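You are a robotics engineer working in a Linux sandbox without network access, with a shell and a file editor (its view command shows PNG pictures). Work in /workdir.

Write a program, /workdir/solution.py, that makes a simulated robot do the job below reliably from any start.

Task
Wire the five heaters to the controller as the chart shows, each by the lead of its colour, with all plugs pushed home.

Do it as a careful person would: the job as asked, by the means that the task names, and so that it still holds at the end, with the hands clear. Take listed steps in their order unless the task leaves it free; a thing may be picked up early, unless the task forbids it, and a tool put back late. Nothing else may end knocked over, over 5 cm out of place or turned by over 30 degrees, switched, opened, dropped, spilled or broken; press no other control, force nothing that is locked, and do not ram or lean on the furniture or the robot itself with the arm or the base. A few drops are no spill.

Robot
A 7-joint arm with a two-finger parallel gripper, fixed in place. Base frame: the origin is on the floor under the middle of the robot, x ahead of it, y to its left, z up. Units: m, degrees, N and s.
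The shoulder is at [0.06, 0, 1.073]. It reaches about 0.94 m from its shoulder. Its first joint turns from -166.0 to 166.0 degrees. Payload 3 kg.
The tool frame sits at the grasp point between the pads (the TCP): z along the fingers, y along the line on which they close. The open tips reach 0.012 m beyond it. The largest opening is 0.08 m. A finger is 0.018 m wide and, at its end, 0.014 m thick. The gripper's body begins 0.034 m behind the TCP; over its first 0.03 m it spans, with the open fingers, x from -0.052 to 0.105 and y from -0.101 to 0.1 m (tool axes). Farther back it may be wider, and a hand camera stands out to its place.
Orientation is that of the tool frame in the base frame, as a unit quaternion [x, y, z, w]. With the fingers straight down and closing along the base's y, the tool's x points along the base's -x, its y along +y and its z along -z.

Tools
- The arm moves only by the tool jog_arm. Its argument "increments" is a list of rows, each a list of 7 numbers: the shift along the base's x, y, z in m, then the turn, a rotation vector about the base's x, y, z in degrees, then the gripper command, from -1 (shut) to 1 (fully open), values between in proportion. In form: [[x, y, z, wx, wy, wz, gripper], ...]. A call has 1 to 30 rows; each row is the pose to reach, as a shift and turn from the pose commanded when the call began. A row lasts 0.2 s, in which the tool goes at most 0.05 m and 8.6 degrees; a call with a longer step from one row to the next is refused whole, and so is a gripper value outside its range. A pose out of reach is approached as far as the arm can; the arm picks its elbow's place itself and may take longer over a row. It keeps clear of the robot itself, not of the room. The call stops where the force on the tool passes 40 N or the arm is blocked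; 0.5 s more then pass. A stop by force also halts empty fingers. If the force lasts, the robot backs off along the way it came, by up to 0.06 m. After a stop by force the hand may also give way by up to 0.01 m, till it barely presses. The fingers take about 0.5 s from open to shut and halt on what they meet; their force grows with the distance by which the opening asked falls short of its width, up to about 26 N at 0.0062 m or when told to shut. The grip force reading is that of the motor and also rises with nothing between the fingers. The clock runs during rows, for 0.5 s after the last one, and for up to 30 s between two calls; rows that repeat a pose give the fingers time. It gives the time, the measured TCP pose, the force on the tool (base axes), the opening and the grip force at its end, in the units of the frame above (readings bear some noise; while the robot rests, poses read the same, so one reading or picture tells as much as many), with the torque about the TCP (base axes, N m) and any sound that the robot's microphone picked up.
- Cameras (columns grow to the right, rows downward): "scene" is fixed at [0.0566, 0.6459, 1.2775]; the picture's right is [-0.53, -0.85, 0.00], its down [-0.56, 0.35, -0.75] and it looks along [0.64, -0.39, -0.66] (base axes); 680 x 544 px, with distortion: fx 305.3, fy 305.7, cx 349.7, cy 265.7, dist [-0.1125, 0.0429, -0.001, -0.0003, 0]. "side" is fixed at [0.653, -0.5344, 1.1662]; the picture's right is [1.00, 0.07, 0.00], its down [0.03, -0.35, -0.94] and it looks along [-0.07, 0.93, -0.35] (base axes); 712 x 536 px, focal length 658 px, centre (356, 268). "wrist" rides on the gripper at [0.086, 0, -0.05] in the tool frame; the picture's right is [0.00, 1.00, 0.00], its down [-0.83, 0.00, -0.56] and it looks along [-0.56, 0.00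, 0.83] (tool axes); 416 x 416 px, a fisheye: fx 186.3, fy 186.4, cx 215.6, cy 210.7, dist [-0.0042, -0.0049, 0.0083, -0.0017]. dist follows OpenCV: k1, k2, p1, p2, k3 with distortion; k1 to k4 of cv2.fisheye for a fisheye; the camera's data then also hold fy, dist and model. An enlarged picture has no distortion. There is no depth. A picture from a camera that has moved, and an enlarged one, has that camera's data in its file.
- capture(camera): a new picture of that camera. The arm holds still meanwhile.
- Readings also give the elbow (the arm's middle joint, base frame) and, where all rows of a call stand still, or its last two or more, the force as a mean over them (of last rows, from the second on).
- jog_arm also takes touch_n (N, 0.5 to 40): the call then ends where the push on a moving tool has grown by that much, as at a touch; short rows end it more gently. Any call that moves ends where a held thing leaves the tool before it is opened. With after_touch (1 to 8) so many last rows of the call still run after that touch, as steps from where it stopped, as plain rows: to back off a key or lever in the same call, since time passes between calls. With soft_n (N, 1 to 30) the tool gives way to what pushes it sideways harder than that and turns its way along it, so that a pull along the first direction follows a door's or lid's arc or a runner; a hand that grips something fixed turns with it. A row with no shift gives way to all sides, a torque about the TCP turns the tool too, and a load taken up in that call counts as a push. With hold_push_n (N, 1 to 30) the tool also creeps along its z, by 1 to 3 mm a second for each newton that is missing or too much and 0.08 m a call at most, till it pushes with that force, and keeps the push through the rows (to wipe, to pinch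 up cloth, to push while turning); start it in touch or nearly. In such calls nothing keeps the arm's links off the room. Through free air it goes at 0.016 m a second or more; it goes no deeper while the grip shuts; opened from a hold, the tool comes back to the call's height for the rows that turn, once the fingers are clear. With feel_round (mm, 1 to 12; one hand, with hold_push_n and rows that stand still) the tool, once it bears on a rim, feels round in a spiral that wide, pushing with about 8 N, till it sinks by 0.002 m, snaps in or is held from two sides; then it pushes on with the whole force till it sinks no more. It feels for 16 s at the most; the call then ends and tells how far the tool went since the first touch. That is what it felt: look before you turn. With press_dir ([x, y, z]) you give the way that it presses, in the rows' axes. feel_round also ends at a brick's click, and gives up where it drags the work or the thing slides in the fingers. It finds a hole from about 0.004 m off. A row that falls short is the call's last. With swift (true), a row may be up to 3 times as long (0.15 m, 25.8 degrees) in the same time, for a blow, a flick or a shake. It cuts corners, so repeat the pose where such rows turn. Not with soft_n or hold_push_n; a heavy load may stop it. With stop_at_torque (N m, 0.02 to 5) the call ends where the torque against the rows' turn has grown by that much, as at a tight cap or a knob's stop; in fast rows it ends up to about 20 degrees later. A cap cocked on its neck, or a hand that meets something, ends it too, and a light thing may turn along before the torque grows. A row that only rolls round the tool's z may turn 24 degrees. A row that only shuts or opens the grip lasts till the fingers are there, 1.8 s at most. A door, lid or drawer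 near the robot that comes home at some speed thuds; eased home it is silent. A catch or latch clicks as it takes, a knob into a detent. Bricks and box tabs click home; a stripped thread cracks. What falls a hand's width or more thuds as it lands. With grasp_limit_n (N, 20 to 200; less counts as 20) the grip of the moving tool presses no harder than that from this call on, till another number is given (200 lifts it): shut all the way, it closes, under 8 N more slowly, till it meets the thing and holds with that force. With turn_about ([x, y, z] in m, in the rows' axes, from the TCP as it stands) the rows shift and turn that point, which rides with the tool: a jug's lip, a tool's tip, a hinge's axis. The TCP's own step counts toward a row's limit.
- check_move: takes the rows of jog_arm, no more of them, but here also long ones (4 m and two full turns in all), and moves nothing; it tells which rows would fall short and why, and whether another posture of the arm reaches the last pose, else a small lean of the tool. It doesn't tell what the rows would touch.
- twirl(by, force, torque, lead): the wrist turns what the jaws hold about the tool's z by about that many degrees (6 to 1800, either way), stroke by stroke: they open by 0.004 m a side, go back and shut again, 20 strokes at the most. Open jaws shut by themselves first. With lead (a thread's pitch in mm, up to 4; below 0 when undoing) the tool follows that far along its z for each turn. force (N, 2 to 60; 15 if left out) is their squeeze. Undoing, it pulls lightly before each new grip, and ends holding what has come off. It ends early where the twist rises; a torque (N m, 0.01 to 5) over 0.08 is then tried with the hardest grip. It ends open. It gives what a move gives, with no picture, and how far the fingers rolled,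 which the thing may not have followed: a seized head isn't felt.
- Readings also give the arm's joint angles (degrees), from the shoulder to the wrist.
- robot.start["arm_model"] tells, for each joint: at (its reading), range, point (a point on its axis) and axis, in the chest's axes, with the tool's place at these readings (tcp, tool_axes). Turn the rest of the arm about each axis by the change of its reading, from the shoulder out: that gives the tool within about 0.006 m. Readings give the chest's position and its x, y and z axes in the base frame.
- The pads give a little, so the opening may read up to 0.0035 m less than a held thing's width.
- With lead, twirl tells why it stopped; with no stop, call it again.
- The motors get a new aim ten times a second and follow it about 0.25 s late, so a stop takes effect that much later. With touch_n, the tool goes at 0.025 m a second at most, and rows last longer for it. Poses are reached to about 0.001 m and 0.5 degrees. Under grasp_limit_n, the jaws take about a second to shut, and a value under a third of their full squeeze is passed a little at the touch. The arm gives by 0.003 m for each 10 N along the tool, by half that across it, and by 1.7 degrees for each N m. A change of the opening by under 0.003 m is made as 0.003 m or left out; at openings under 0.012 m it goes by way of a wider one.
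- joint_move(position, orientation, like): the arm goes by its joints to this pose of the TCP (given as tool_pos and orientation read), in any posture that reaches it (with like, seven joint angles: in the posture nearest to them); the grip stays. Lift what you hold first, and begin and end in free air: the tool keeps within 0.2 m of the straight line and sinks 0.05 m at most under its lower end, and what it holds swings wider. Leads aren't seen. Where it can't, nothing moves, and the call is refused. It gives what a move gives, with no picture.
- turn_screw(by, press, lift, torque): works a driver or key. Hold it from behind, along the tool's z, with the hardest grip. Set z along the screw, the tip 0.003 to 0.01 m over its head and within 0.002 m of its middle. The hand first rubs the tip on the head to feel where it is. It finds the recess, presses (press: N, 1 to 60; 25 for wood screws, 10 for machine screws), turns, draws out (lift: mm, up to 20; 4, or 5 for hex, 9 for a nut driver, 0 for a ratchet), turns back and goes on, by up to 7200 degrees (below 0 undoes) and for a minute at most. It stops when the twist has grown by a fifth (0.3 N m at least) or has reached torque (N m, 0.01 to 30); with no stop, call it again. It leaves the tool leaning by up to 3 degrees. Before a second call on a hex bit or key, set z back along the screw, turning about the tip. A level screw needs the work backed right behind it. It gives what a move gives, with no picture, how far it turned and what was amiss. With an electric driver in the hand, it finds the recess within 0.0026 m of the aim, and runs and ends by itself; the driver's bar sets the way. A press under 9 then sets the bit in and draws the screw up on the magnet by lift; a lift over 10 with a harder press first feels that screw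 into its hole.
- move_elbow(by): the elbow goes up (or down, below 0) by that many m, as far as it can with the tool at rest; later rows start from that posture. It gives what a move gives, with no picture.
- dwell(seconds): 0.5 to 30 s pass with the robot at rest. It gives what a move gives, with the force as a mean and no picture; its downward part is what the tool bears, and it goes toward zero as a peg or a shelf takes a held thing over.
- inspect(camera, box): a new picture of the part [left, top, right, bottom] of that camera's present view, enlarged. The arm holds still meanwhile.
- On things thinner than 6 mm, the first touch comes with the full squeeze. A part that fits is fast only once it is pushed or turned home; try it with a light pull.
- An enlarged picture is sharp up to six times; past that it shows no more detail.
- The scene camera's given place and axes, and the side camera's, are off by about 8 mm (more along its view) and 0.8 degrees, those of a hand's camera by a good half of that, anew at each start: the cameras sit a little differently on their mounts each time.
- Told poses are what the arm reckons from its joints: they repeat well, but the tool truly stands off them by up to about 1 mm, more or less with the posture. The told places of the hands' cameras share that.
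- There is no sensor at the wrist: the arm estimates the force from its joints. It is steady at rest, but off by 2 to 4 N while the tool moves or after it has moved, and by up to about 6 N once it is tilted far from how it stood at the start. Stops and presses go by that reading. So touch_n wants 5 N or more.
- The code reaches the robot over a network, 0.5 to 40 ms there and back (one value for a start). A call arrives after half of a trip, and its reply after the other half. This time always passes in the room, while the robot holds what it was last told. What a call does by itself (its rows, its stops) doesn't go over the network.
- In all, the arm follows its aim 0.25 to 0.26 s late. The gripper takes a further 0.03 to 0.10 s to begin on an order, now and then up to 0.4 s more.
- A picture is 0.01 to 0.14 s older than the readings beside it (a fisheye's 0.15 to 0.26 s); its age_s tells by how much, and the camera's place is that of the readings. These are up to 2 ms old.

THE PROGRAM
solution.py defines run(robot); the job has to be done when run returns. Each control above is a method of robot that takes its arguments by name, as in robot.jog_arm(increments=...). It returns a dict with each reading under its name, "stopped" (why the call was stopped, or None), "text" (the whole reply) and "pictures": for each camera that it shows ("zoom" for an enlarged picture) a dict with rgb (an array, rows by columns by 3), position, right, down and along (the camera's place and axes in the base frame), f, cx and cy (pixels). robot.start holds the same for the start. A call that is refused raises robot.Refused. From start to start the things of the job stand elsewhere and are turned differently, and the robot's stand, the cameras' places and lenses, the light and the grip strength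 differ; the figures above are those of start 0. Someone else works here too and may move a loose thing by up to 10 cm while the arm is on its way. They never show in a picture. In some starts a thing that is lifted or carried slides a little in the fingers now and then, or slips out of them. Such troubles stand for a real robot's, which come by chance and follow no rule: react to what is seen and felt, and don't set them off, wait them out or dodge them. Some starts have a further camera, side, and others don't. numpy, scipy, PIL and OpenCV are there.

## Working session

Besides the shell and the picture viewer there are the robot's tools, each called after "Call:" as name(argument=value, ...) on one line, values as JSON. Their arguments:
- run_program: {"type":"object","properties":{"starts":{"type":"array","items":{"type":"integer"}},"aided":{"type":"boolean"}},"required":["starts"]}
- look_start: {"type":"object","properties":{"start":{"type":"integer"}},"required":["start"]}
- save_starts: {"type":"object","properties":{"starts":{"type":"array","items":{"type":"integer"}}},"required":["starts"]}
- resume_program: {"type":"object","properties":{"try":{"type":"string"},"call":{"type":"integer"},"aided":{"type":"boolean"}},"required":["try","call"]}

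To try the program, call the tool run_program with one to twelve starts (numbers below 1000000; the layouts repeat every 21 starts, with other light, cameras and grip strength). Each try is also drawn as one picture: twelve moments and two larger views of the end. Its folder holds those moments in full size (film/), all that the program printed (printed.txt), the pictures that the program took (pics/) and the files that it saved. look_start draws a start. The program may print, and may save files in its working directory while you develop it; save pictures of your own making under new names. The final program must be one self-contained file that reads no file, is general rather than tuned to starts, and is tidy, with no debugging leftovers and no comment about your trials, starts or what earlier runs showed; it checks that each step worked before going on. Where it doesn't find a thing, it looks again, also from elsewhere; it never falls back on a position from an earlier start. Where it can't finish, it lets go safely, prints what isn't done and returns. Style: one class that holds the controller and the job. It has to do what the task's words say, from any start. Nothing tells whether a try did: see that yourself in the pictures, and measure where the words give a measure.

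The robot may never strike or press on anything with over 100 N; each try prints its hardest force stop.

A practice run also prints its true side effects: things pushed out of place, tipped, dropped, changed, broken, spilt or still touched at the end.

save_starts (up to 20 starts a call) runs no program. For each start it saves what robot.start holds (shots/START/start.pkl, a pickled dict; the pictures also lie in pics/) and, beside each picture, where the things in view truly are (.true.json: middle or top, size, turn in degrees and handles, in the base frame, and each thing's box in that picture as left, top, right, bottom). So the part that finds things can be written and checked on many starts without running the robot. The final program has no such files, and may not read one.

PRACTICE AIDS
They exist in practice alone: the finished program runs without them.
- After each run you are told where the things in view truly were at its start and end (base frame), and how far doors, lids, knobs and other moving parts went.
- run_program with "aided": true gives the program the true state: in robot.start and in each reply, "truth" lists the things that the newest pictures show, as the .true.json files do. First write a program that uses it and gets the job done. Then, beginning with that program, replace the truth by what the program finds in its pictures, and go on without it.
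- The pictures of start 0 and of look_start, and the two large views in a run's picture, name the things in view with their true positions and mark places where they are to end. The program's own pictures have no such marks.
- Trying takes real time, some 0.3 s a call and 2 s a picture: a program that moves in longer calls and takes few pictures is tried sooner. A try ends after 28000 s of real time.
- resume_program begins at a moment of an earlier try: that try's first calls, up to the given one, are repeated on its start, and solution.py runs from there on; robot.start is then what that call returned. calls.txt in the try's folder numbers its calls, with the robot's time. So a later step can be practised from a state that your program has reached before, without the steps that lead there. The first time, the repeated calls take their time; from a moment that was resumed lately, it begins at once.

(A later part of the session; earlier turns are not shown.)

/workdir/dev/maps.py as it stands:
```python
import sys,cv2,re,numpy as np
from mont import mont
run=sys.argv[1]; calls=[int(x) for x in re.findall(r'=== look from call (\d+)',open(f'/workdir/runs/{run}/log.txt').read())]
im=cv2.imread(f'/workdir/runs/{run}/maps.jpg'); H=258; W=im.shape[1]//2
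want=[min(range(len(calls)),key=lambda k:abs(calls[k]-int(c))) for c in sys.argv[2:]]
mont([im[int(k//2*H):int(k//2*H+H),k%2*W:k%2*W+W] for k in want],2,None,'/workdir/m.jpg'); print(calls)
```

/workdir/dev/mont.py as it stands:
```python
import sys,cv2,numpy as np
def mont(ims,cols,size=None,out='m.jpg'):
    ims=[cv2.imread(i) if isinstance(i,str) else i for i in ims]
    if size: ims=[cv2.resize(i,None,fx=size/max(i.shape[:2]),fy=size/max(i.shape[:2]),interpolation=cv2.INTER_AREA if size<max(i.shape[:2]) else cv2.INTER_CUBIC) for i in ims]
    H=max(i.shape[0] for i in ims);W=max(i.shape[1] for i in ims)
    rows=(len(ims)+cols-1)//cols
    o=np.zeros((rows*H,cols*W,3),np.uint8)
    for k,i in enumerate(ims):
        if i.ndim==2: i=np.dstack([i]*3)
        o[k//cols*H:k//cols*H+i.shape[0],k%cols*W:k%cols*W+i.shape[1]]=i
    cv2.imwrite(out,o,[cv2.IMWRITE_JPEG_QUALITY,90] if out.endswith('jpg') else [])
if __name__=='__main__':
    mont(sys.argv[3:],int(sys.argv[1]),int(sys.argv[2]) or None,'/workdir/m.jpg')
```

```bash
cd /workdir; grep -v '^   #' runs/015_start15/log.txt | grep -E '===|choose|Trying|shift|close' | cut -c1-170 | head -120
```

```text
=== look from call 36 seated 0
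choose ('plug_in', ('blue', 1), 'barrel') cost 0.12 next [('blue', 1), ('black', 0)]
close 45 blue at [ 507.7 -238.1    7.5] yaw -90.7 pitch -0.7 sup [0.83 0.91] sleeve True
=== look from call 62 seated 1
choose ('plug_in', ('red', 1), 'barrel') cost 0.12 next [('black', 0), ('red', 1)]
close 71 red at [ 315.7 -183.6    7.7] yaw -98.9 pitch -1.3 sup [0.78 0.89] sleeve True
=== look from call 88 seated 2
choose ('shift_plug', ('black', 0), 'lengthwise') cost 1.22 next [('black', 0), ('yellow', 1)]
close 97 black at [-37.2 -57.3  18. ] yaw 52.9 pitch -0.8 sup [0.38 0.7 ] sleeve True
Trying again: the black plug is not where it was seen.
=== look from call 98 seated 2
choose ('shift_plug', ('black', 0), 'lengthwise') cost 1.22 next [('black', 0), ('yellow', 1)]
close 107 black at [-37.5 -58.6  19.1] yaw 54.3 pitch 1.1 sup [0.38 0.76] sleeve True
Trying again: the black plug is not where it was seen.
=== look from call 108 seated 2
choose ('shift_plug', ('yellow', 1), 'lengthwise') cost 0.88 next [('black', 0), ('yellow', 1)]
close 117 yellow at [371.1 -87.    9.7] yaw -122.0 pitch 1.9 sup [0.96 0.68] sleeve True
shift 118 yellow1 [371, -87, 10] -122 lengthwise 0.98 -> yellow1 [371, -145, 7] -102
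=== look from call 126 seated 2
choose ('plug_in', ('yellow', 1), 'barrel') cost 0.12 next [('black', 0), ('yellow', 1)]
close 135 yellow at [ 374.2 -144.8    8.4] yaw -109.7 pitch -2.8 sup [0.63 0.73] sleeve True
=== look from call 152 seated 3
choose ('plug_in', ('black', 1), 'barrel') cost 0.12 next [('black', 0), ('black', 1)]
close 161 black at [ 518.7 -113.6    6.8] yaw -85.9 pitch 1.1 sup [0.78 0.87] sleeve True
=== look from call 178 seated 4
choose ('shift_plug', ('green', 1), 'lengthwise') cost 1.43 next [('black', 0), ('green', 1)]
close 187 green at [519.1 -53.7   8.8] yaw -85.3 pitch 2.4 sup [0.94 0.58] sleeve True
shift 188 green1 [519, -54, 9] -85 lengthwise 1.38 -> green1 [519, -135, 7] -85
=== look from call 196 seated 4
choose ('plug_in', ('green', 1), 'barrel') cost 0.12 next [('black', 0), ('green', 1)]
close 205 green at [ 523.5 -134.     7.1] yaw -90.6 pitch -0.4 sup [0.78 0.89] sleeve True
=== look from call 222 seated 5
choose ('shift_plug', ('black', 0), 'lengthwise') cost 1.27 next [('black', 0)]
close 231 black at [-36.1 -65.4  22.3] yaw 75.5 pitch 7.7 sup [0.33 0.77] sleeve True
Trying again: the black plug is not where it was seen.
=== look from call 232 seated 5
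choose ('shift_plug', ('black', 0), 'cable') cost 7.38 next [('black', 0)]
shift 240 black0 [-32, -54, 7] 75 cable 7.38 -> black0 [-12, -175, 7] 75
=== look from call 248 seated 5
choose ('shift_plug', ('black', 0), 'cable') cost 8.2 next [('black', 0)]
shift 256 black0 [-32, -53, 7] 75 cable 8.2 -> black0 [-32, -175, 7] 75
Trying again: the fingers did not take hold.
=== look from call 261 seated 5
choose ('shift_plug', ('black', 0), 'lengthwise') cost 1.26 next [('black', 0)]
close 270 black at [-35.7 -65.4  21.9] yaw 77.3 pitch 9.2 sup [0.34 0.76] sleeve True
Trying again: the black plug is not where it was seen.
=== look from call 271 seated 5
choose ('shift_plug', ('black', 0), 'cable') cost 7.76 next [('black', 0)]
shift 279 black0 [-32, -54, 7] 75 cable 7.76 -> black0 [-12, -175, 7] 75
Trying again: the fingers did not take hold.
=== look from call 284 seated 5
choose ('shift_plug', ('yellow', 0), 'lengthwise') cost 0.76 next [('black', 0)]
close 293 yellow at [-170.6  -42.6    8.4] yaw 92.0 pitch -3.4 sup [0.44 0.57] sleeve True
shift 294 yellow0 [-171, -43, 8] 92 lengthwise 0.78 -> yellow0 [-171, -145, 7] 92
=== look from call 302 seated 5
choose ('shift_plug', ('green', 0), 'lengthwise') cost 2.97 next [('black', 0)]
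close 311 green at [-26.1 -45.2   8.3] yaw 52.8 pitch -0.9 sup [0.92 0.65] sleeve True
shift 312 green0 [-26, -45, 8] 53 lengthwise 2.47 -> green0 [-26, -185, 7] 53
=== look from call 320 seated 5
choose ('shift_plug', ('black', 0), 'cable') cost 7.74 next [('black', 0)]
shift 328 black0 [-50, -96, 7] 90 cable 7.74 -> black0 [30, -205, 7] 90
Trying again: the lead was caught or lost on the way.
=== look from call 337 seated 5
choose ('plug_in', ('black', 0), 'barrel') cost 0.12 next [('black', 0)]
close 346 black at [  37.3 -102.6    7.8] yaw 58.3 pitch -0.1 sup [0.69 0.95] sleeve True
=== look from call 363 seated 6
choose ('plug_in', ('green', 0), 'barrel') cost 0.12 next [('green', 0)]
close 372 green at [ -39.  -192.5    7.9] yaw 86.0 pitch -0.9 sup [0.71 0.82] sleeve True
=== look from call 389 seated 7
choose ('shift_plug', ('blue', 0), 'cable') cost 4.53 next [('blue', 0)]
shift 397 blue0 [211, -309, 7] 175 cable 4.53 -> blue0 [151, -215, 7] 115
=== look from call 405 seated 7
choose ('shift_plug', ('blue', 0), 'cable') cost 4.54 next [('blue', 0)]
shift 413 blue0 [307, -303, 7] -166 cable 4.54 -> blue0 [387, -215, 7] -106
=== look from call 421 seated 7
choose ('shift_plug', ('blue', 0), 'cable') cost 3.82 next [('blue', 0)]
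shift 429 blue0 [388, -308, 8] -146 cable 3.82 -> blue0 [388, -215, 7] -86
=== look from call 437 seated 7
choose ('shift_plug', ('blue', 0), 'cable') cost 6.66 next [('blue', 0)]
shift 445 blue0 [333, -298, 7] -151 cable 6.66 -> blue0 [373, -215, 7] -91
=== look from call 453 seated 7
choose ('shift_plug', ('blue', 0), 'cable') cost 7.72 next [('blue', 0)]
shift 461 blue0 [339, -302, 7] -148 cable 7.72 -> blue0 [379, -215, 7] -88
=== look from call 469 seated 7
choose ('shift_plug', ('blue', 0), 'cable') cost 7.38 next [('blue', 0)]
shift 477 blue0 [305, -312, 7] -158 cable 7.38 -> blue0 [385, -215, 7] -98
=== look from call 485 seated 7
choose ('shift_plug', ('blue', 0), 'cable') cost 4.46 next [('blue', 0)]
shift 493 blue0 [405, -297, 8] -135 cable 4.46 -> blue0 [405, -215, 7] -75
Trying again: the fingers did not take hold.
=== look from call 498 seated 7
choose ('shift_plug', ('blue', 0), 'cable') cost 5.99 next [('blue', 0)]
shift 506 blue0 [408, -302, 8] -136 cable 5.99 -> blue0 [408, -215, 7] -76
=== look from call 514 seated 7
choose ('shift_plug', ('blue', 0), 'cable') cost 3.66 next [('blue', 0)]
shift 522 blue0 [366, -298, 8] -138 cable 3.66 -> blue0 [366, -215, 7] -78
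=== look from call 530 seated 7
choose ('shift_plug', ('blue', 0), 'cable') cost 6.51 next [('blue', 0)]
shift 538 blue0 [331, -306, 7] -153 cable 6.51 -> blue0 [391, -215, 7] -93
Trying again: the fingers did not take hold.
=== look from call 543 seated 7
choose ('shift_plug', ('blue', 0), 'cable') cost 8.88 next [('blue', 0)]
shift 551 blue0 [335, -307, 7] -148 cable 8.88 -> blue0 [375, -215, 7] -88
=== look from call 559 seated 7
choose ('shift_plug', ('blue', 0), 'cable') cost 9.13 next [('blue', 0)]
shift 567 blue0 [340, -304, 7] -152 cable 9.13 -> blue0 [380, -215, 7] -92
Trying again: the lead was caught or lost on the way.
=== look from call 576 seated 7
choose ('shift_plug', ('blue', 0), 'cable') cost 9.5 next [('blue', 0)]
shift 584 blue0 [307, -307, 7] -161 cable 9.5 -> blue0 [387, -215, 7] -101
Trying again: something is under the fingers.
=== look from call 587 seated 7
choose ('shift_plug', ('blue', 0), 'cable') cost 8.25 next [('blue', 0)]
shift 595 blue0 [310, -309, 7] -158 cable 8.25 -> blue0 [370, -215, 7] -98
=== look from call 603 seated 7
choose ('shift_plug', ('blue', 0), 'cable') cost 10.22 next [('blue', 0)]
shift 611 blue0 [302, -309, 7] -167 cable 10.22 -> blue0 [382, -215, 7] -107
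Trying again: the fingers did not take hold.
=== look from call 616 seated 7
choose ('shift_plug', ('blue', 0), 'cable') cost 11.63 next [('blue', 0)]
```

```bash
cd /workdir; python dev/maps.py 015_start15 60 200 300 397 450 550 650 700
```

```text
[36, 62, 88, 98, 108, 126, 152, 178, 196, 222, 232, 248, 261, 271, 284, 302, 320, 337, 363, 389, 405, 421, 437, 453, 469, 485, 498, 514, 530, 543, 559, 576, 587, 603, 616, 629, 642, 658, 674, 691, 707, 725, 751, 777]
```

View /workdir/m.jpg

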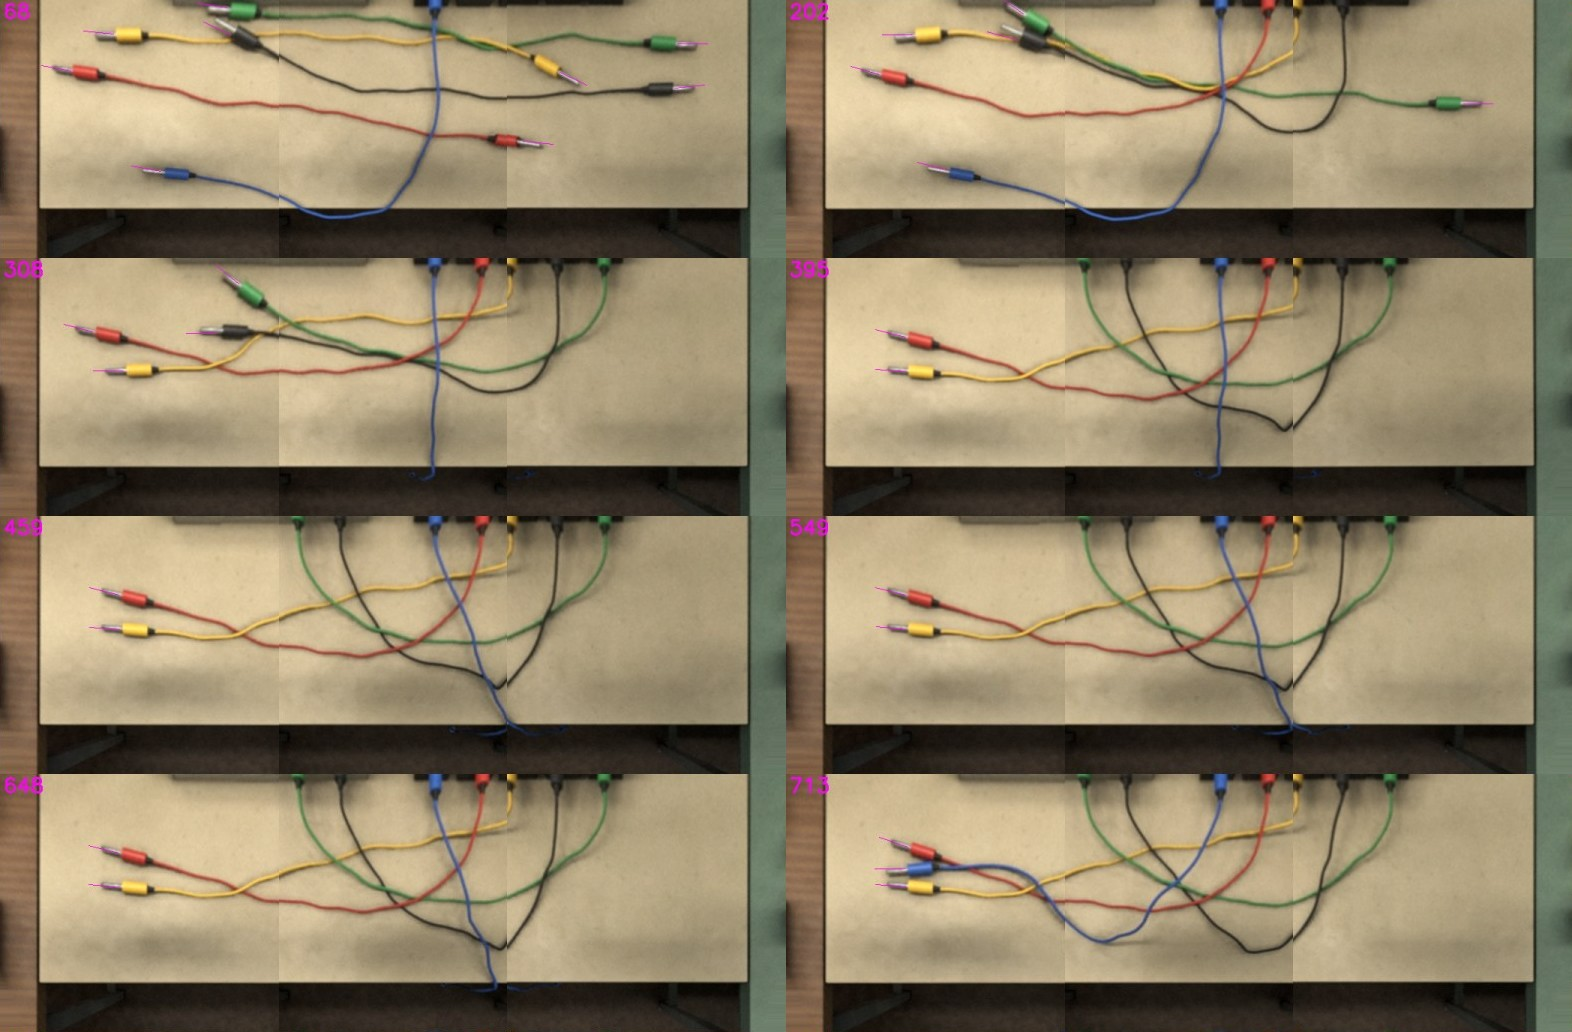

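```bash
cd /workdir; python dev/maps.py 015_start15 36 62 222 232 248 261 271 284 302 691; grep -v '^   #' runs/015_start15/log.txt | grep -E '===|choose|Trying|shift|close|plugs' | cut -c1-170 | sed -n '/call 616/,/call 751/p'
```

```text
[36, 62, 88, 98, 108, 126, 152, 178, 196, 222, 232, 248, 261, 271, 284, 302, 320, 337, 363, 389, 405, 421, 437, 453, 469, 485, 498, 514, 530, 543, 559, 576, 587, 603, 616, 629, 642, 658, 674, 691, 707, 725, 751, 777]
=== look from call 616 seated 7
plugs red0 [-183, -107, 7] 75 | yellow0 [-181, -149, 7] 85
choose ('shift_plug', ('blue', 0), 'cable') cost 11.63 next [('blue', 0)]
shift 624 blue0 [308, -312, 7] -165 cable 11.63 -> blue0 [388, -215, 7] -105
Trying again: the fingers did not take hold.
=== look from call 629 seated 7
plugs red0 [-182, -107, 7] 75 | yellow0 [-181, -149, 7] 85
choose ('shift_plug', ('blue', 0), 'cable') cost 11.9 next [('blue', 0)]
shift 637 blue0 [303, -310, 7] -169 cable 11.9 -> blue0 [383, -215, 7] -109
Trying again: the fingers did not take hold.
=== look from call 642 seated 7
plugs red0 [-183, -107, 7] 75 | yellow0 [-182, -149, 7] 85
choose ('shift_plug', ('blue', 0), 'cable') cost 12.08 next [('blue', 0)]
shift 650 blue0 [305, -312, 7] -167 cable 12.08 -> blue0 [385, -215, 7] -107
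=== look from call 658 seated 7
plugs red0 [-181, -106, 7] 70 | yellow0 [-180, -150, 7] 85
choose ('shift_plug', ('blue', 0), 'cable') cost 9.56 next [('blue', 0)]
shift 666 blue0 [327, -298, 7] -167 cable 9.56 -> blue0 [387, -215, 7] -107
=== look from call 674 seated 7
plugs red0 [-183, -106, 7] 70 | yellow0 [-181, -149, 7] 85
choose ('shift_plug', ('blue', 0), 'cable') cost 9.57 next [('blue', 0)]
shift 682 blue0 [299, -309, 7] -170 cable 9.57 -> blue0 [199, -215, 7] -110
Trying again: the lead was caught or lost on the way.
=== look from call 691 seated 7
plugs red0 [-182, -107, 7] 75 | yellow0 [-181, -149, 7] 85
choose ('shift_plug', ('blue', 0), 'cable') cost 5.95 next [('blue', 0)]
shift 699 blue0 [270, -317, 7] -179 cable 5.95 -> blue0 [190, -215, 7] -119
=== look from call 707 seated 7
plugs red0 [-179, -101, 7] 70 | yellow0 [-180, -148, 7] 85 | blue0 [-181, -122, 7] 90
choose ('shift_plug', ('blue', 0), 'lengthwise') cost 1.65 next [('blue', 0)]
close 716 blue at [-182.1 -124.8   10. ] yaw 99.7 pitch 3.6 sup [0.98 0.91] sleeve True
shift 717 blue0 [-182, -125, 10] 100 lengthwise 1.72 -> blue0 [-182, -195, 7] 100
=== look from call 725 seated 7
plugs red0 [-178, -101, 7] 70 | yellow0 [-181, -149, 7] 85 | blue0 [-183, -195, 7] 95
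choose ('plug_in', ('blue', 0), 'barrel') cost 0.12 next [('blue', 0)]
close 734 blue at [-182.  -195.     8.3] yaw 95.9 pitch -1.0 sup [0.86 0.93] sleeve True
=== look from call 751 seated 8
```

View /workdir/m.jpg

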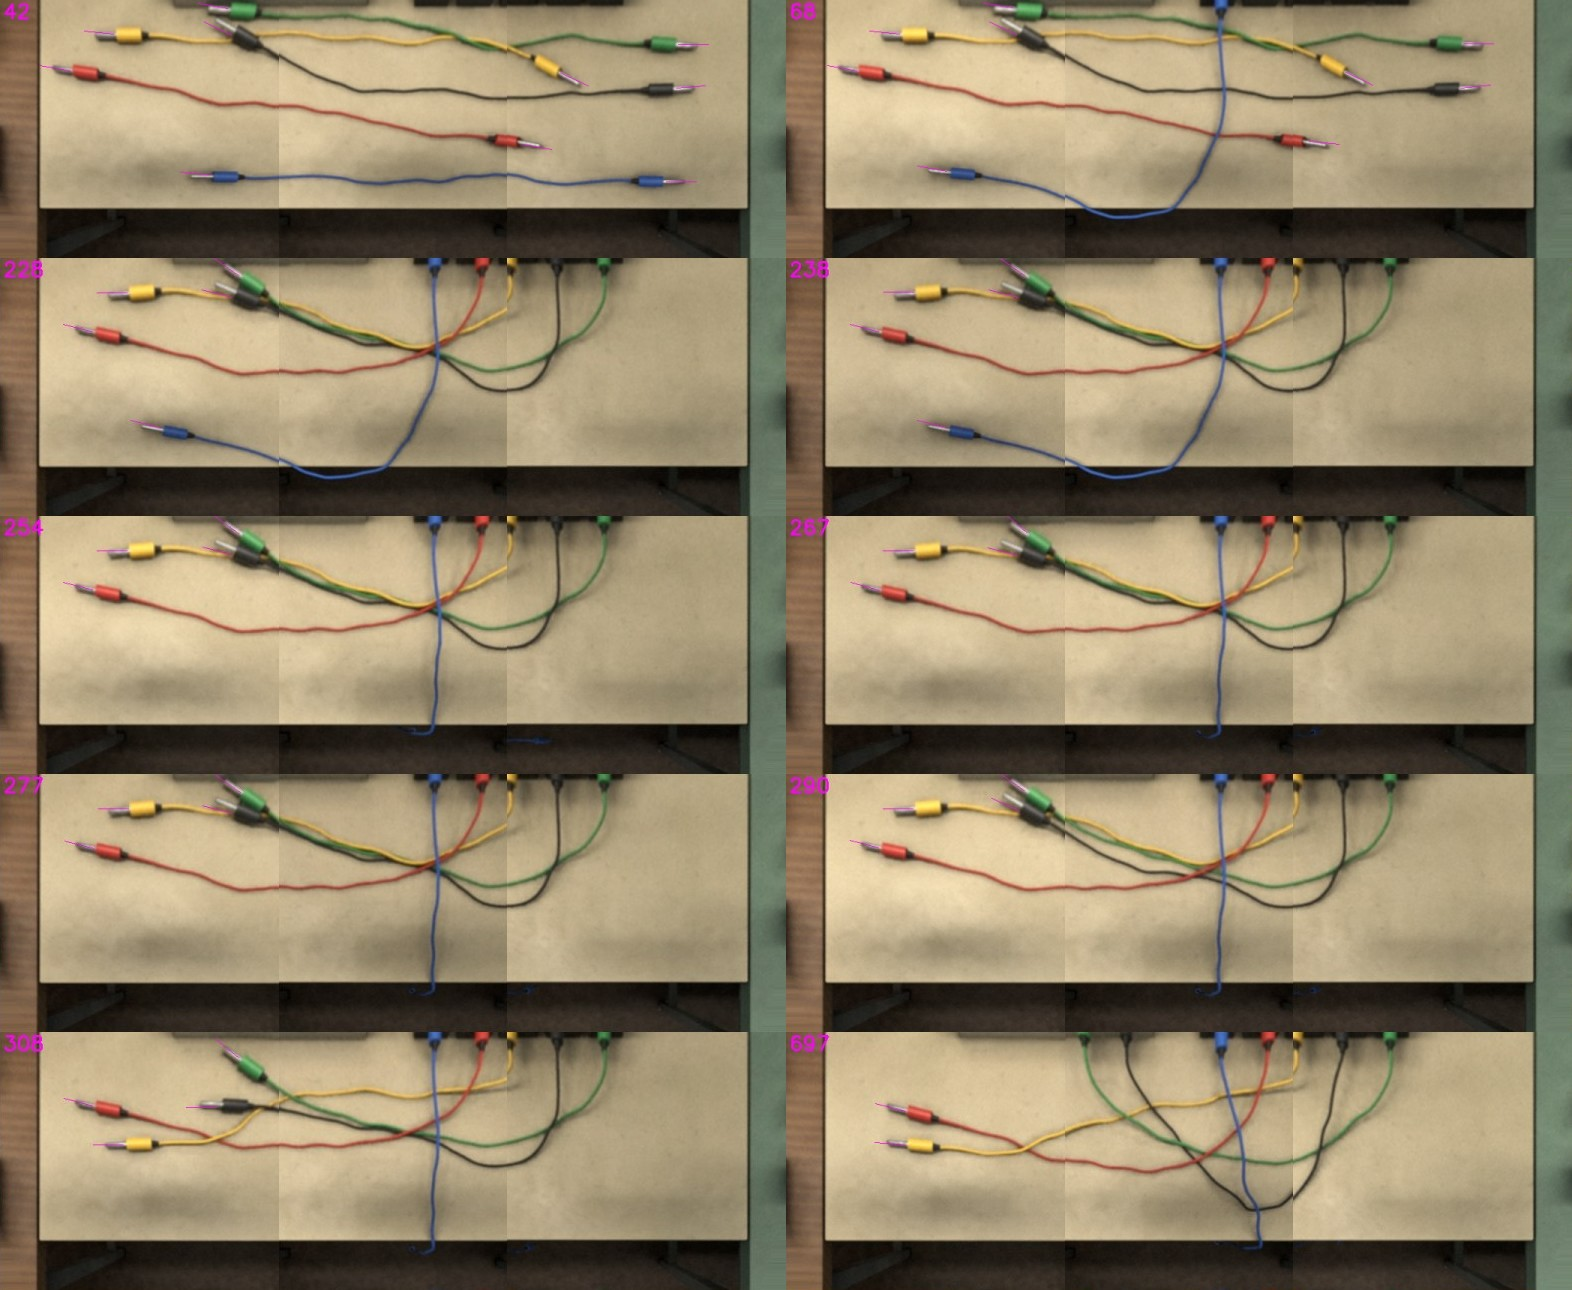

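```bash
cd /workdir; awk '/look from call 232/,/look from call 248/' runs/015_start15/log.txt | cut -c1-220; awk '/look from call 674/,/look from call 707/' runs/015_start15/log.txt | cut -c1-220
```

```text
=== look from call 232 seated 5
   #233 t390.8 d[-106.3, -132.9, 73.8] w[-18, 24, 15]  p[-140.4, -192.8, 234.5] F[2, -2, 2] g0.08 q[17, 28, 55, 110, -22, 62, 38] 
   #235 t393.5 d[304.1, 0.1, -0.0] w[0, 0, 0]  p[164.5, -193.2, 234.0] F[2, -1, 3] g0.08 q[-13, 18, 53, 119, -17, 60, 5] 
   #237 t396.2 d[302.8, 0.4, 0.5] w[0, 0, 0]  p[467.1, -192.7, 234.5] F[2, -2, 0] g0.08 q[-20, 36, 39, 91, -28, 70, -18] 
plugs red0 [-217, -100, 7] 75 | yellow0 [-170, -42, 7] 90 | green0 [-25, -31, 7] 55 | blue0 [-127, -228, 7] 75 | black0 [-32, -54, 7] 75
choose ('shift_plug', ('black', 0), 'cable') cost 7.38 next [('black', 0)]
   #240 t400.5 d[-515.2, -55.6, -146.5] w[9, -1, 74]  p[-48.8, -248.0, 88.6] F[1, -1, 2] g0.08 q[4, 35, 53, 132, -51, 36, -24] 
shift 240 black0 [-32, -54, 7] 75 cable 7.38 -> black0 [-12, -175, 7] 75
   #241 t402.6 d[0.7, -0.4, -51.6] w[0, 0, 0]  p[-47.6, -248.4, 36.7] F[0, -1, 3] g0.0199 q[10, 41, 45, 130, -59, 33, -18] 
   #242 t405.0 d[-0.4, 0.0, -25.7] w[0, 0, 0] {'touch_n': 6} p[-48.1, -247.9, 14.0] F[1, -2, 2] g0.0199 q[12, 44, 42, 128, -62, 31, -16] ['stops so far: 1, the hardest at 40 N', 'stopped in row 9: the force on the tool p
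   #243 t406.3 d[0.0, 0.0, 0.0] w[0, 0, 0]  p[-48.1, -247.9, 14.0] F[1, -2, 1] g0.0024 q[12, 44, 42, 128, -62, 31, -16] ['stops so far: 1, the hardest at 40 N']
   #244 t409.4 d[0.0, 0.0, 64.0] w[0, 0, 0] {'touch_n': 14} p[-48.0, -248.2, 77.5] F[-1, -1, 0] g0.0024 q[5, 36, 51, 132, -52, 35, -23] ['stops so far: 1, the hardest at 40 N']
   #245 t414.8 d[19.9, -121.0, 0.0] w[0, 0, 0] {'touch_n': 14} p[-28.4, -369.1, 78.2] F[1, 1, 1] g0.0024 q[-6, 22, 57, 154, -54, 22, -18] ['stops so far: 1, the hardest at 40 N']
   #246 t418.7 d[0.0, 0.0, -64.2] w[0, 0, 0] {'touch_n': 6} p[-28.2, -368.6, 13.3] F[0, 1, 2] g0.0024 q[10, 33, 38, 147, -75, 20, -2] ['stops so far: 1, the hardest at 40 N']
   #247 t420.0 d[0.0, 0.0, 0.0] w[0, 0, 0]  p[-28.2, -368.6, 13.3] F[0, 1, 1] g0.0204 q[10, 33, 38, 147, -75, 20, -2] ['stops so far: 1, the hardest at 40 N']
   #248 t423.1 d[0.0, 0.0, 64.7] w[0, 0, 0] {'touch_n': 9} p[-28.6, -369.5, 78.1] F[1, 0, -1] g0.0204 q[-5, 21, 56, 154, -53, 22, -18] ['stops so far: 1, the hardest at 40 N']
=== look from call 248 seated 5
=== look from call 674 seated 7
   #675 t1254.0 d[177.0, 5.0, 156.5] w[-9, 0, -96]  p[467.4, -192.2, 233.8] F[0, 1, 0] g0.08 q[-12, 33, 29, 92, -21, 68, -22] ['stops so far: 1, the hardest at 40 N']
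   #677 t1256.8 d[-303.7, -0.5, 0.7] w[0, 0, 0]  p[163.2, -193.1, 234.8] F[0, 2, 1] g0.08 q[-1, 14, 40, 119, -12, 58, 1] ['stops so far: 1, the hardest at 40 N']
   #679 t1259.5 d[-303.1, 0.4, -0.3] w[0, 0, 0]  p[-139.6, -192.7, 234.4] F[1, -1, 1] g0.08 q[24, 25, 47, 110, -17, 62, 34] ['stops so far: 1, the hardest at 40 N']
plugs red0 [-183, -106, 7] 70 | yellow0 [-181, -149, 7] 85
choose ('shift_plug', ('blue', 0), 'cable') cost 9.57 next [('blue', 0)]
   #682 t1262.9 d[402.3, -12.7, -146.4] w[7, -4, 35]  p[262.4, -205.5, 88.3] F[0, 1, 0] g0.08 q[-11, 32, 36, 124, -33, 34, -32] ['stops so far: 1, the hardest at 40 N']
shift 682 blue0 [299, -309, 7] -170 cable 9.57 -> blue0 [199, -215, 7] -110
   #683 t1264.9 d[0.3, 0.0, -51.3] w[0, 0, 0]  p[263.2, -205.0, 37.2] F[-1, 1, 2] g0.0203 q[-6, 38, 29, 122, -39, 30, -27] ['stops so far: 1, the hardest at 40 N']
   #684 t1267.6 d[-0.5, -0.4, -26.2] w[0, 0, 0] {'touch_n': 6} p[262.5, -205.6, 13.8] F[0, 0, 1] g0.0204 q[-4, 42, 27, 120, -41, 27, -26] ['stops so far: 1, the hardest at 40 N', "stopped in row 9: the force on the tool 
   #685 t1268.9 d[0.0, 0.0, 0.0] w[0, 0, 0]  p[262.5, -205.6, 13.8] F[-1, 0, -1] g0.0024 q[-4, 42, 27, 120, -41, 27, -26] ['stops so far: 1, the hardest at 40 N']
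   #686 t1272.0 d[0.0, 0.0, 64.2] w[0, 0, 0] {'touch_n': 14} p[262.7, -205.3, 77.6] F[-1, 2, -1] g0.0024 q[-9, 33, 34, 124, -34, 32, -31] ['stops so far: 1, the hardest at 40 N']
   #687 t1276.6 d[-171.7, 10.4, 0.0] w[0, 0, 60] {'touch_n': 14} p[175.4, -198.1, 77.3] F[8, 4, -1] g0.0025 q[-7, 34, 40, 126, -41, 34, -50] ['stops so far: 1, the hardest at 40 N', "stopped in row 6: the force on the to
Trying again: the lead was caught or lost on the way.
   #688 t1280.6 d[87.1, -7.5, 0.0] w[0, 0, -33] {'touch_n': 14} p[260.2, -207.7, 77.5] F[0, 1, -2] g0.0024 q[-9, 33, 33, 124, -33, 32, -32] ['stops so far: 1, the hardest at 40 N']
   #689 t1284.8 d[0.0, 0.0, -63.7] w[0, 0, 0] {'touch_n': 6} p[260.4, -207.9, 13.8] F[1, 0, 2] g0.0024 q[-3, 41, 26, 121, -40, 26, -28] ['stops so far: 1, the hardest at 40 N', "stopped in row 16: the force on the tool c
   #690 t1286.1 d[0.0, 0.0, 0.0] w[0, 0, 0]  p[260.4, -207.9, 13.9] F[1, 0, 2] g0.0206 q[-3, 41, 26, 121, -40, 26, -28] ['stops so far: 1, the hardest at 40 N']
   #691 t1292.5 d[0.0, 0.0, 146.1] w[0, 0, 0] {'touch_n': 9} p[259.9, -207.4, 159.2] F[1, 1, -1] g0.0204 q[-14, 22, 41, 126, -22, 39, -39] ['stops so far: 1, the hardest at 40 N']
=== look from call 691 seated 7
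   #692 t1294.8 d[207.4, 14.6, 75.3] w[-8, 4, -36]  p[467.9, -193.4, 235.1] F[0, 0, 1] g0.08 q[-12, 32, 28, 92, -20, 67, -22] ['heard: thud', 'stops so far: 1, the hardest at 40 N']
   #694 t1297.5 d[-304.2, 0.7, -0.6] w[0, 0, 0]  p[163.2, -193.0, 234.5] F[0, 1, 1] g0.08 q[-1, 15, 40, 119, -12, 59, 1] ['stops so far: 1, the hardest at 40 N']
   #696 t1300.3 d[-303.1, 0.2, -0.0] w[0, 0, 0]  p[-139.6, -192.5, 235.1] F[2, -1, 1] g0.08 q[23, 25, 48, 110, -17, 61, 34] ['stops so far: 1, the hardest at 40 N']
plugs red0 [-182, -107, 7] 75 | yellow0 [-181, -149, 7] 85
choose ('shift_plug', ('blue', 0), 'cable') cost 5.95 next [('blue', 0)]
   #699 t1303.7 d[408.7, -64.7, -147.1] w[6, -6, 1]  p[269.0, -256.9, 87.5] F[0, -2, 1] g0.08 q[-10, 25, 31, 134, -27, 28, -2] ['stops so far: 1, the hardest at 40 N']
shift 699 blue0 [270, -317, 7] -179 cable 5.95 -> blue0 [190, -215, 7] -119
   #700 t1305.5 d[0.2, -0.3, -50.5] w[0, 0, 0]  p[269.7, -256.9, 37.4] F[0, -2, 0] g0.0199 q[-4, 32, 24, 132, -34, 22, 3] ['stops so far: 1, the hardest at 40 N']
   #701 t1308.1 d[-0.6, -0.2, -26.4] w[0, 0, 0] {'touch_n': 6} p[268.5, -256.7, 13.7] F[0, -2, 0] g0.0199 q[-2, 35, 21, 130, -37, 20, 5] ['stops so far: 1, the hardest at 40 N', "stopped in row 9: the force on the tool c
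   #702 t1309.2 d[0.0, 0.0, 0.0] w[0, 0, 0]  p[268.4, -256.6, 13.7] F[0, -2, 0] g0.003 q[-2, 35, 21, 130, -37, 20, 5] ['stops so far: 1, the hardest at 40 N']
   #703 t1312.3 d[0.0, 0.0, 64.3] w[0, 0, 0] {'touch_n': 14} p[268.0, -255.5, 77.6] F[-1, 6, -1] g0.003 q[-8, 26, 29, 134, -29, 26, -1] ['stops so far: 1, the hardest at 40 N']
   #704 t1318.8 d[-131.4, 69.7, 0.0] w[0, 0, 60] {'touch_n': 14} p[137.3, -188.0, 78.0] F[0, -2, 1] g0.003 q[-2, 35, 39, 125, -40, 34, -38] ['stops so far: 1, the hardest at 40 N']
   #705 t1323.0 d[0.0, 0.0, -64.3] w[0, 0, 0] {'touch_n': 6} p[137.9, -187.4, 17.7] F[0, -1, 3] g0.003 q[3, 43, 33, 121, -48, 30, -33] ['stops so far: 1, the hardest at 40 N', "stopped in row 17: the force on the tool ch
   #706 t1324.1 d[0.0, 0.0, 0.0] w[0, 0, 0]  p[137.6, -187.7, 17.5] F[0, -2, 4] g0.0196 q[3, 43, 33, 121, -48, 30, -33] ['stops so far: 1, the hardest at 40 N']
   #707 t1327.0 d[0.0, 0.0, 60.5] w[0, 0, 0] {'touch_n': 9} p[137.8, -187.5, 77.5] F[0, 0, 1] g0.0199 q[-2, 35, 40, 124, -41, 34, -38] ['stops so far: 1, the hardest at 40 N']
=== look from call 707 seated 7
```

```bash
cd /workdir; grep -v '^   #' runs/015_start14/log.txt | grep -E '===|choose|Trying|shift|close' | sed -e 's/ next .*//' -e "s/[(),']//g" | cut -c1-130 | awk '/===/{printf "\n%s ", $5; next}{printf "| %s ", $0}' | cut -c1-290; python dev/maps.py 015_start14 36 200 240 262 300 380 480 570
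```

```text
36 | choose plug_in blue 1 barrel cost 0.12 | close 45 blue at [ 478.4 -214.6    7.6] yaw -87.5 pitch -0.6 sup [0.88 0.97] sleeve True 
62 | choose plug_in black 0 barrel cost 0.12 | close 71 black at [ -40.  -127.3    7.8] yaw 91.8 pitch -0.6 sup [0.63 0.6 ] sleeve True 
88 | choose plug_in red 1 barrel cost 0.12 | close 97 red at [ 364.6 -192.6    8. ] yaw -90.4 pitch -1.6 sup [0.85 0.94] sleeve True 
114 | choose shift_plug green 0 lengthwise cost 1.51 | close 123 green at [-40.7 -47.5  12. ] yaw 84.6 pitch 4.3 sup [0.9  0.86] sleeve True | shift 124 green0 [-41 -48 12] 85 lengthwise 1.87 -> green0 [-41 -135 7] 85 
132 | choose plug_in green 0 barrel cost 0.12 | close 141 green at [ -42.1 -132.7    7.5] yaw 82.5 pitch -0.4 sup [0.8  0.69] sleeve True 
158 | choose plug_in blue 0 barrel cost 0.12 | close 167 blue at [-145.  -239.4    8.6] yaw 91.6 pitch -1.7 sup [0.88 0.97] sleeve True 
184 | choose plug_in yellow 0 barrel cost 0.12 | close 193 yellow at [-196.6  -56.3    7.3] yaw 91.2 pitch -0.7 sup [0.84 0.93] sleeve True 
210 | choose plug_in red 0 barrel cost 0.12 | close 219 red at [-195.1 -189.1    7.4] yaw 89.7 pitch -0.2 sup [0.88 0.99] sleeve True 
236 | choose shift_plug yellow 1 lengthwise cost 1.27 | close 245 yellow at [367.2 -26.8   7.8] yaw -87.1 pitch -0.6 sup [0.76 0.9 ] sleeve True | shift 246 yellow1 [367 -27 8] -87 lengthwise 2.04 -> yellow1 [407 -135 7] -87 | Trying again: the fingers did not take hold. 
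251 | choose shift_plug black 1 barrel cost 0.12 | close 260 black at [ 526.4 -106.5    7. ] yaw -97.4 pitch 1.4 sup [0.81 0.86] sleeve True | shift 261 black1 [526 -106 7] -97 barrel 0.12 -> black1 [526 -145 7] -97 
269 | choose shift_plug black 1 lengthwise cost 0.66 | close 278 black at [ 527.6 -148.    10.7] yaw -99.4 pitch 0.0 sup [0.49 0.88] sleeve True | shift 279 black1 [528 -148 11] -99 lengthwise 0.7 -> black1 [528 -185 7] -99 
287 | choose shift_plug yellow 1 cable cost 6.74 | shift 295 yellow1 [382 -4 7] -87 cable 6.74 -> yellow1 [382 -135 7] -87 
303 | choose shift_plug black 1 barrel cost 0.12 | close 312 black at [ 475.  -180.6    8.2] yaw -93.1 pitch -1.8 sup [0.82 0.86] sleeve True | shift 313 black1 [475 -181 8] -93 barrel 0.12 -> black1 [475 -145 7] -93 
321 | choose shift_plug black 1 lengthwise cost 0.66 | close 330 black at [ 478.3 -144.1    7.9] yaw -97.3 pitch 1.4 sup [0.46 0.85] sleeve True | shift 331 black1 [478 -144 8] -97 lengthwise 0.68 -> black1 [438 -145 7] -97 
339 | choose shift_plug black 1 cable cost 3.55 | shift 347 black1 [452 -144 7] -125 cable 3.55 -> black1 [432 -175 7] -105 | Trying again: the arm was stopped in row 1: the force on the tool passed its limit at 40 N the readings are from after the stop; t 
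351 | choose shift_plug black 1 cable cost 3.5 | shift 359 black1 [500 -148 7] -105 cable 3.5 -> black1 [500 -185 7] -105 
367 | choose shift_plug black 1 barrel cost 0.12 | close 376 black at [ 500.8 -185.9    7.9] yaw -108.9 pitch -0.5 sup [0.66 0.89] sleeve True | shift 377 black1 [501 -186 8] -109 barrel 0.12 -> black1 [481 -215 7] -89 
385 | choose shift_plug yellow 1 cable cost 6.48 | shift 393 yellow1 [314 -35 7] -35 cable 6.48 -> yellow1 [374 -135 7] -35 | Trying again: the lead was caught or lost on the way. 
402 | choose shift_plug black 1 lengthwise cost 0.77 | close 411 black at [ 468.2 -211.2    6.8] yaw -103.2 pitch 0.1 sup [0.5  0.87] sleeve True | shift 412 black1 [468 -211 7] -103 lengthwise 0.75 -> black1 [468 -175 7] -103 
420 | choose shift_plug black 1 cable cost 3.57 | shift 428 black1 [471 -175 7] -105 cable 3.57 -> black1 [451 -205 7] -105 
436 | choose shift_plug yellow 1 cable cost 6.63 | shift 444 yellow1 [315 -35 7] -40 cable 6.63 -> yellow1 [415 -135 7] -40 | Trying again: the lead was caught or lost on the way. 
453 | choose shift_plug black 1 barrel cost 0.12 | close 462 black at [ 458.4 -211.2    7.4] yaw -122.8 pitch -0.2 sup [0.8  0.87] sleeve True | shift 463 black1 [458 -211 7] -123 barrel 0.12 -> black1 [498 -205 7] -103 
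471 | choose shift_plug black 1 lengthwise cost 0.77 | close 480 black at [ 498.2 -205.1    7.4] yaw -104.8 pitch 0.3 sup [0.49 0.87] sleeve True | shift 481 black1 [498 -205 7] -105 lengthwise 0.76 -> black1 [498 -165 7] -105 
489 | choose shift_plug black 1 cable cost 3.79 | shift 497 black1 [501 -164 7] -100 cable 3.79 -> black1 [461 -165 7] -100 
505 | choose shift_plug yellow 1 cable cost 6.59 | shift 513 yellow1 [315 -33 7] -40 cable 6.59 -> yellow1 [295 -135 7] -40 | Trying again: the lead was caught or lost on the way. 
522 | choose shift_plug black 1 barrel cost 0.12 | close 531 black at [ 426.  -166.3    8.2] yaw -91.8 pitch -3.5 sup [0.84 0.89] sleeve True | shift 532 black1 [426 -166 8] -92 barrel 0.12 -> black1 [426 -205 7] -92 
540 | choose shift_plug black 1 lengthwise cost 0.71 | close 549 black at [ 428.5 -205.2    8.8] yaw -102.7 pitch -2.8 sup [0.5  0.85] sleeve True | shift 550 black1 [429 -205 9] -103 lengthwise 0.74 -> black1 [429 -165 7] -103 
558 | choose shift_plug black 1 cable cost 3.49 | shift 566 black1 [429 -163 7] -100 cable 3.49 -> black1 [409 -195 7] -100 
574 | choose shift_plug yellow 1 cable cost 6.15 | shift 582 yellow1 [279 -44 7] -30 cable 6.15 -> yellow1 [179 -135 7] -30 
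590 | choose plug_in yellow 1 barrel cost 0.12 | close 599 yellow at [ 187.6 -135.7   12.7] yaw -64.3 pitch 7.1 sup [0.77 0.98] sleeve True 
616 | choose plug_in black 1 barrel cost 0.12 | close 625 black at [ 420.5 -194.     7.6] yaw -125.9 pitch -2.1 sup [0.78 0.89] sleeve True 
642 | choose shift_plug green 1 lengthwise cost 1.4 | close 651 green at [448.6 -79.1   8.1] yaw -82.9 pitch 2.3 sup [0.96 0.66] sleeve True | shift 652 green1 [449 -79 8] -83 lengthwise 1.36 -> green1 [449 -135 7] -83 
660 | choose plug_in green 1 barrel cost 0.12 | close 669 green at [ 454.6 -134.1    7. ] yaw -105.6 pitch 1.5 sup [0.82 0.81] sleeve True 
[36, 62, 88, 114, 132, 158, 184, 210, 236, 251, 269, 287, 303, 321, 339, 351, 367, 385, 402, 420, 436, 453, 471, 489, 505, 522, 540, 558, 574, 590, 616, 642, 660]
```

View /workdir/m.jpg

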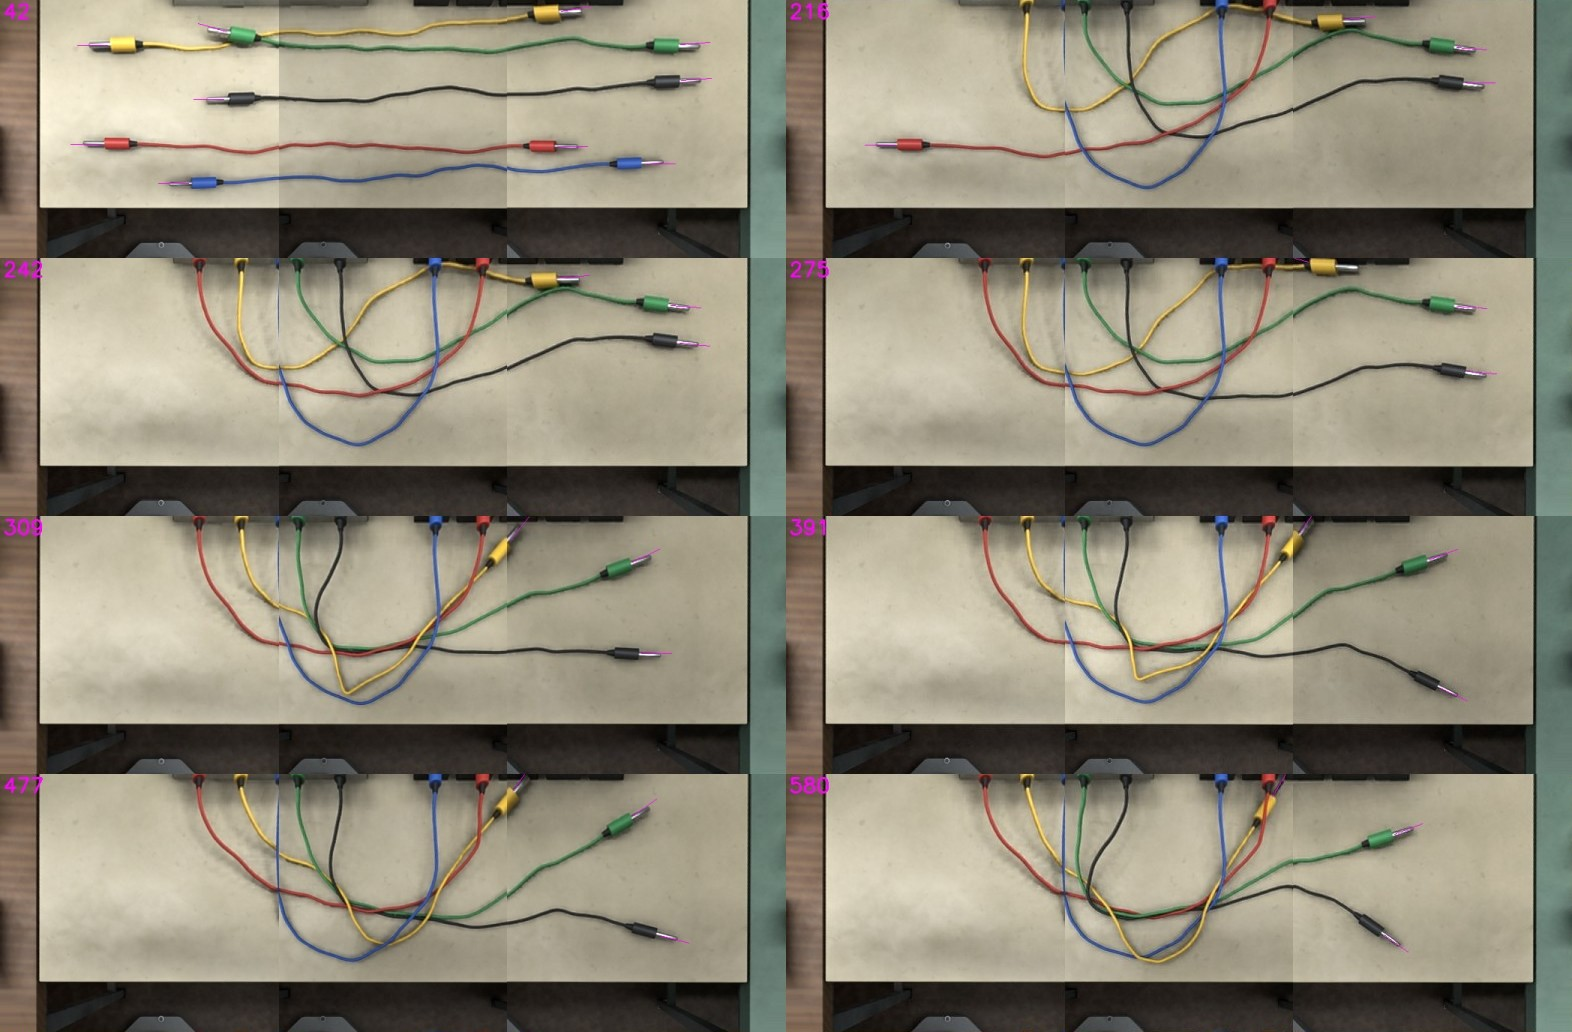

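```bash
cd /workdir; awk '/look from call 236/,/look from call 251/' runs/015_start14/log.txt | cut -c1-200 | tail -12; awk '/look from call 339/,/look from call 351/' runs/015_start14/log.txt | cut -c1-260 | tail -8
```

```text
plugs yellow1 [366, -25, 7] -85 | green1 [515, -58, 7] -95 | black1 [527, -108, 7] -95
choose ('shift_plug', ('yellow', 1), 'lengthwise') cost 1.27 next [('yellow', 1)]
   #244 t419.6 d[-101.4, 162.1, -148.3] w[22, -20, 5]  p[365.8, -30.4, 86.3] F[1, 1, -1] g0.0422 q[25, 57, -27, 79, 57, 43, -79] 
close 245 yellow at [367.2 -26.8   7.8] yaw -87.1 pitch -0.6 sup [0.76 0.9 ] sleeve True
shift 246 yellow1 [367, -27, 8] -87 lengthwise 2.04 -> yellow1 [407, -135, 7] -87
   #247 t421.7 d[1.8, -2.0, -40.7] w[1, 0, -2]  p[367.5, -31.9, 45.4] F[1, 0, -1] g0.0422 q[24, 62, -26, 76, 61, 42, -80] 
   #248 t424.0 d[0.1, -0.6, -24.0] w[0, 0, 0] {'touch_n': 6} p[368.8, -33.4, 21.3] F[0, -1, 0] g0.0422 q[23, 64, -25, 75, 61, 40, -80] 
   #249 t425.3 d[0.0, 0.0, 0.0] w[0, 0, 0]  p[367.5, -33.1, 21.7] F[1, 1, 1] g0.0 q[23, 64, -25, 74, 61, 40, -80] 
   #250 t426.6 d[0.0, 0.0, 0.0] w[0, 0, 0]  p[367.5, -33.1, 21.7] F[0, 1, 0] g0.0422 q[23, 64, -25, 74, 61, 40, -80] 
Trying again: the fingers did not take hold.
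   #251 t432.7 d[0.0, 0.0, 138.3] w[0, 0, 0] {'touch_n': 9} p[368.5, -33.3, 159.8] F[-1, -1, -2] g0.0422 q[27, 50, -31, 81, 54, 48, -74] 
=== look from call 251 seated 7
   #347 t605.2 d[552.0, 76.1, -147.0] w[8, -3, 58]  p[411.6, -115.7, 88.7] F[0, 0, 1] g0.0799 q[11, 53, -15, 77, 16, 52, -112] 
shift 347 black1 [452, -144, 7] -125 cable 3.55 -> black1 [432, -175, 7] -105
   #348 t607.6 d[0.7, -1.0, -51.7] w[0, 0, 0]  p[413.3, -117.8, 36.3] F[0, 0, 0] g0.0196 q[11, 59, -16, 75, 18, 48, -113] 
   #349 t610.0 d[-1.0, 1.1, -25.3] w[0, 0, 0] {'touch_n': 6} p[411.8, -116.3, 13.8] F[-2, 0, 3] g0.02 q[10, 62, -15, 73, 18, 47, -113] 
   #350 t610.8 d[0.0, 0.0, 0.0] w[0, 0, 0]  p[412.1, -116.1, 13.8] F[0, 0, 0] g0.003 q[10, 62, -15, 73, 18, 47, -113] ['stops so far: 1, the hardest at 40 N', 'stopped in row 1: the force on the tool passed its limit at 40 N (the readings are from after the st
Trying again: the arm was stopped in row 1: the force on the tool passed its limit at 40 N (the readings are from after the stop); the commanded pose is now the measured one.
   #351 t617.1 d[0.0, 0.0, 146.2] w[0, 0, 0] {'touch_n': 9} p[412.2, -115.9, 159.4] F[0, -1, -2] g0.003 q[11, 47, -16, 78, 14, 58, -111] ['stops so far: 1, the hardest at 40 N']
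=== look from call 351 seated 7
```

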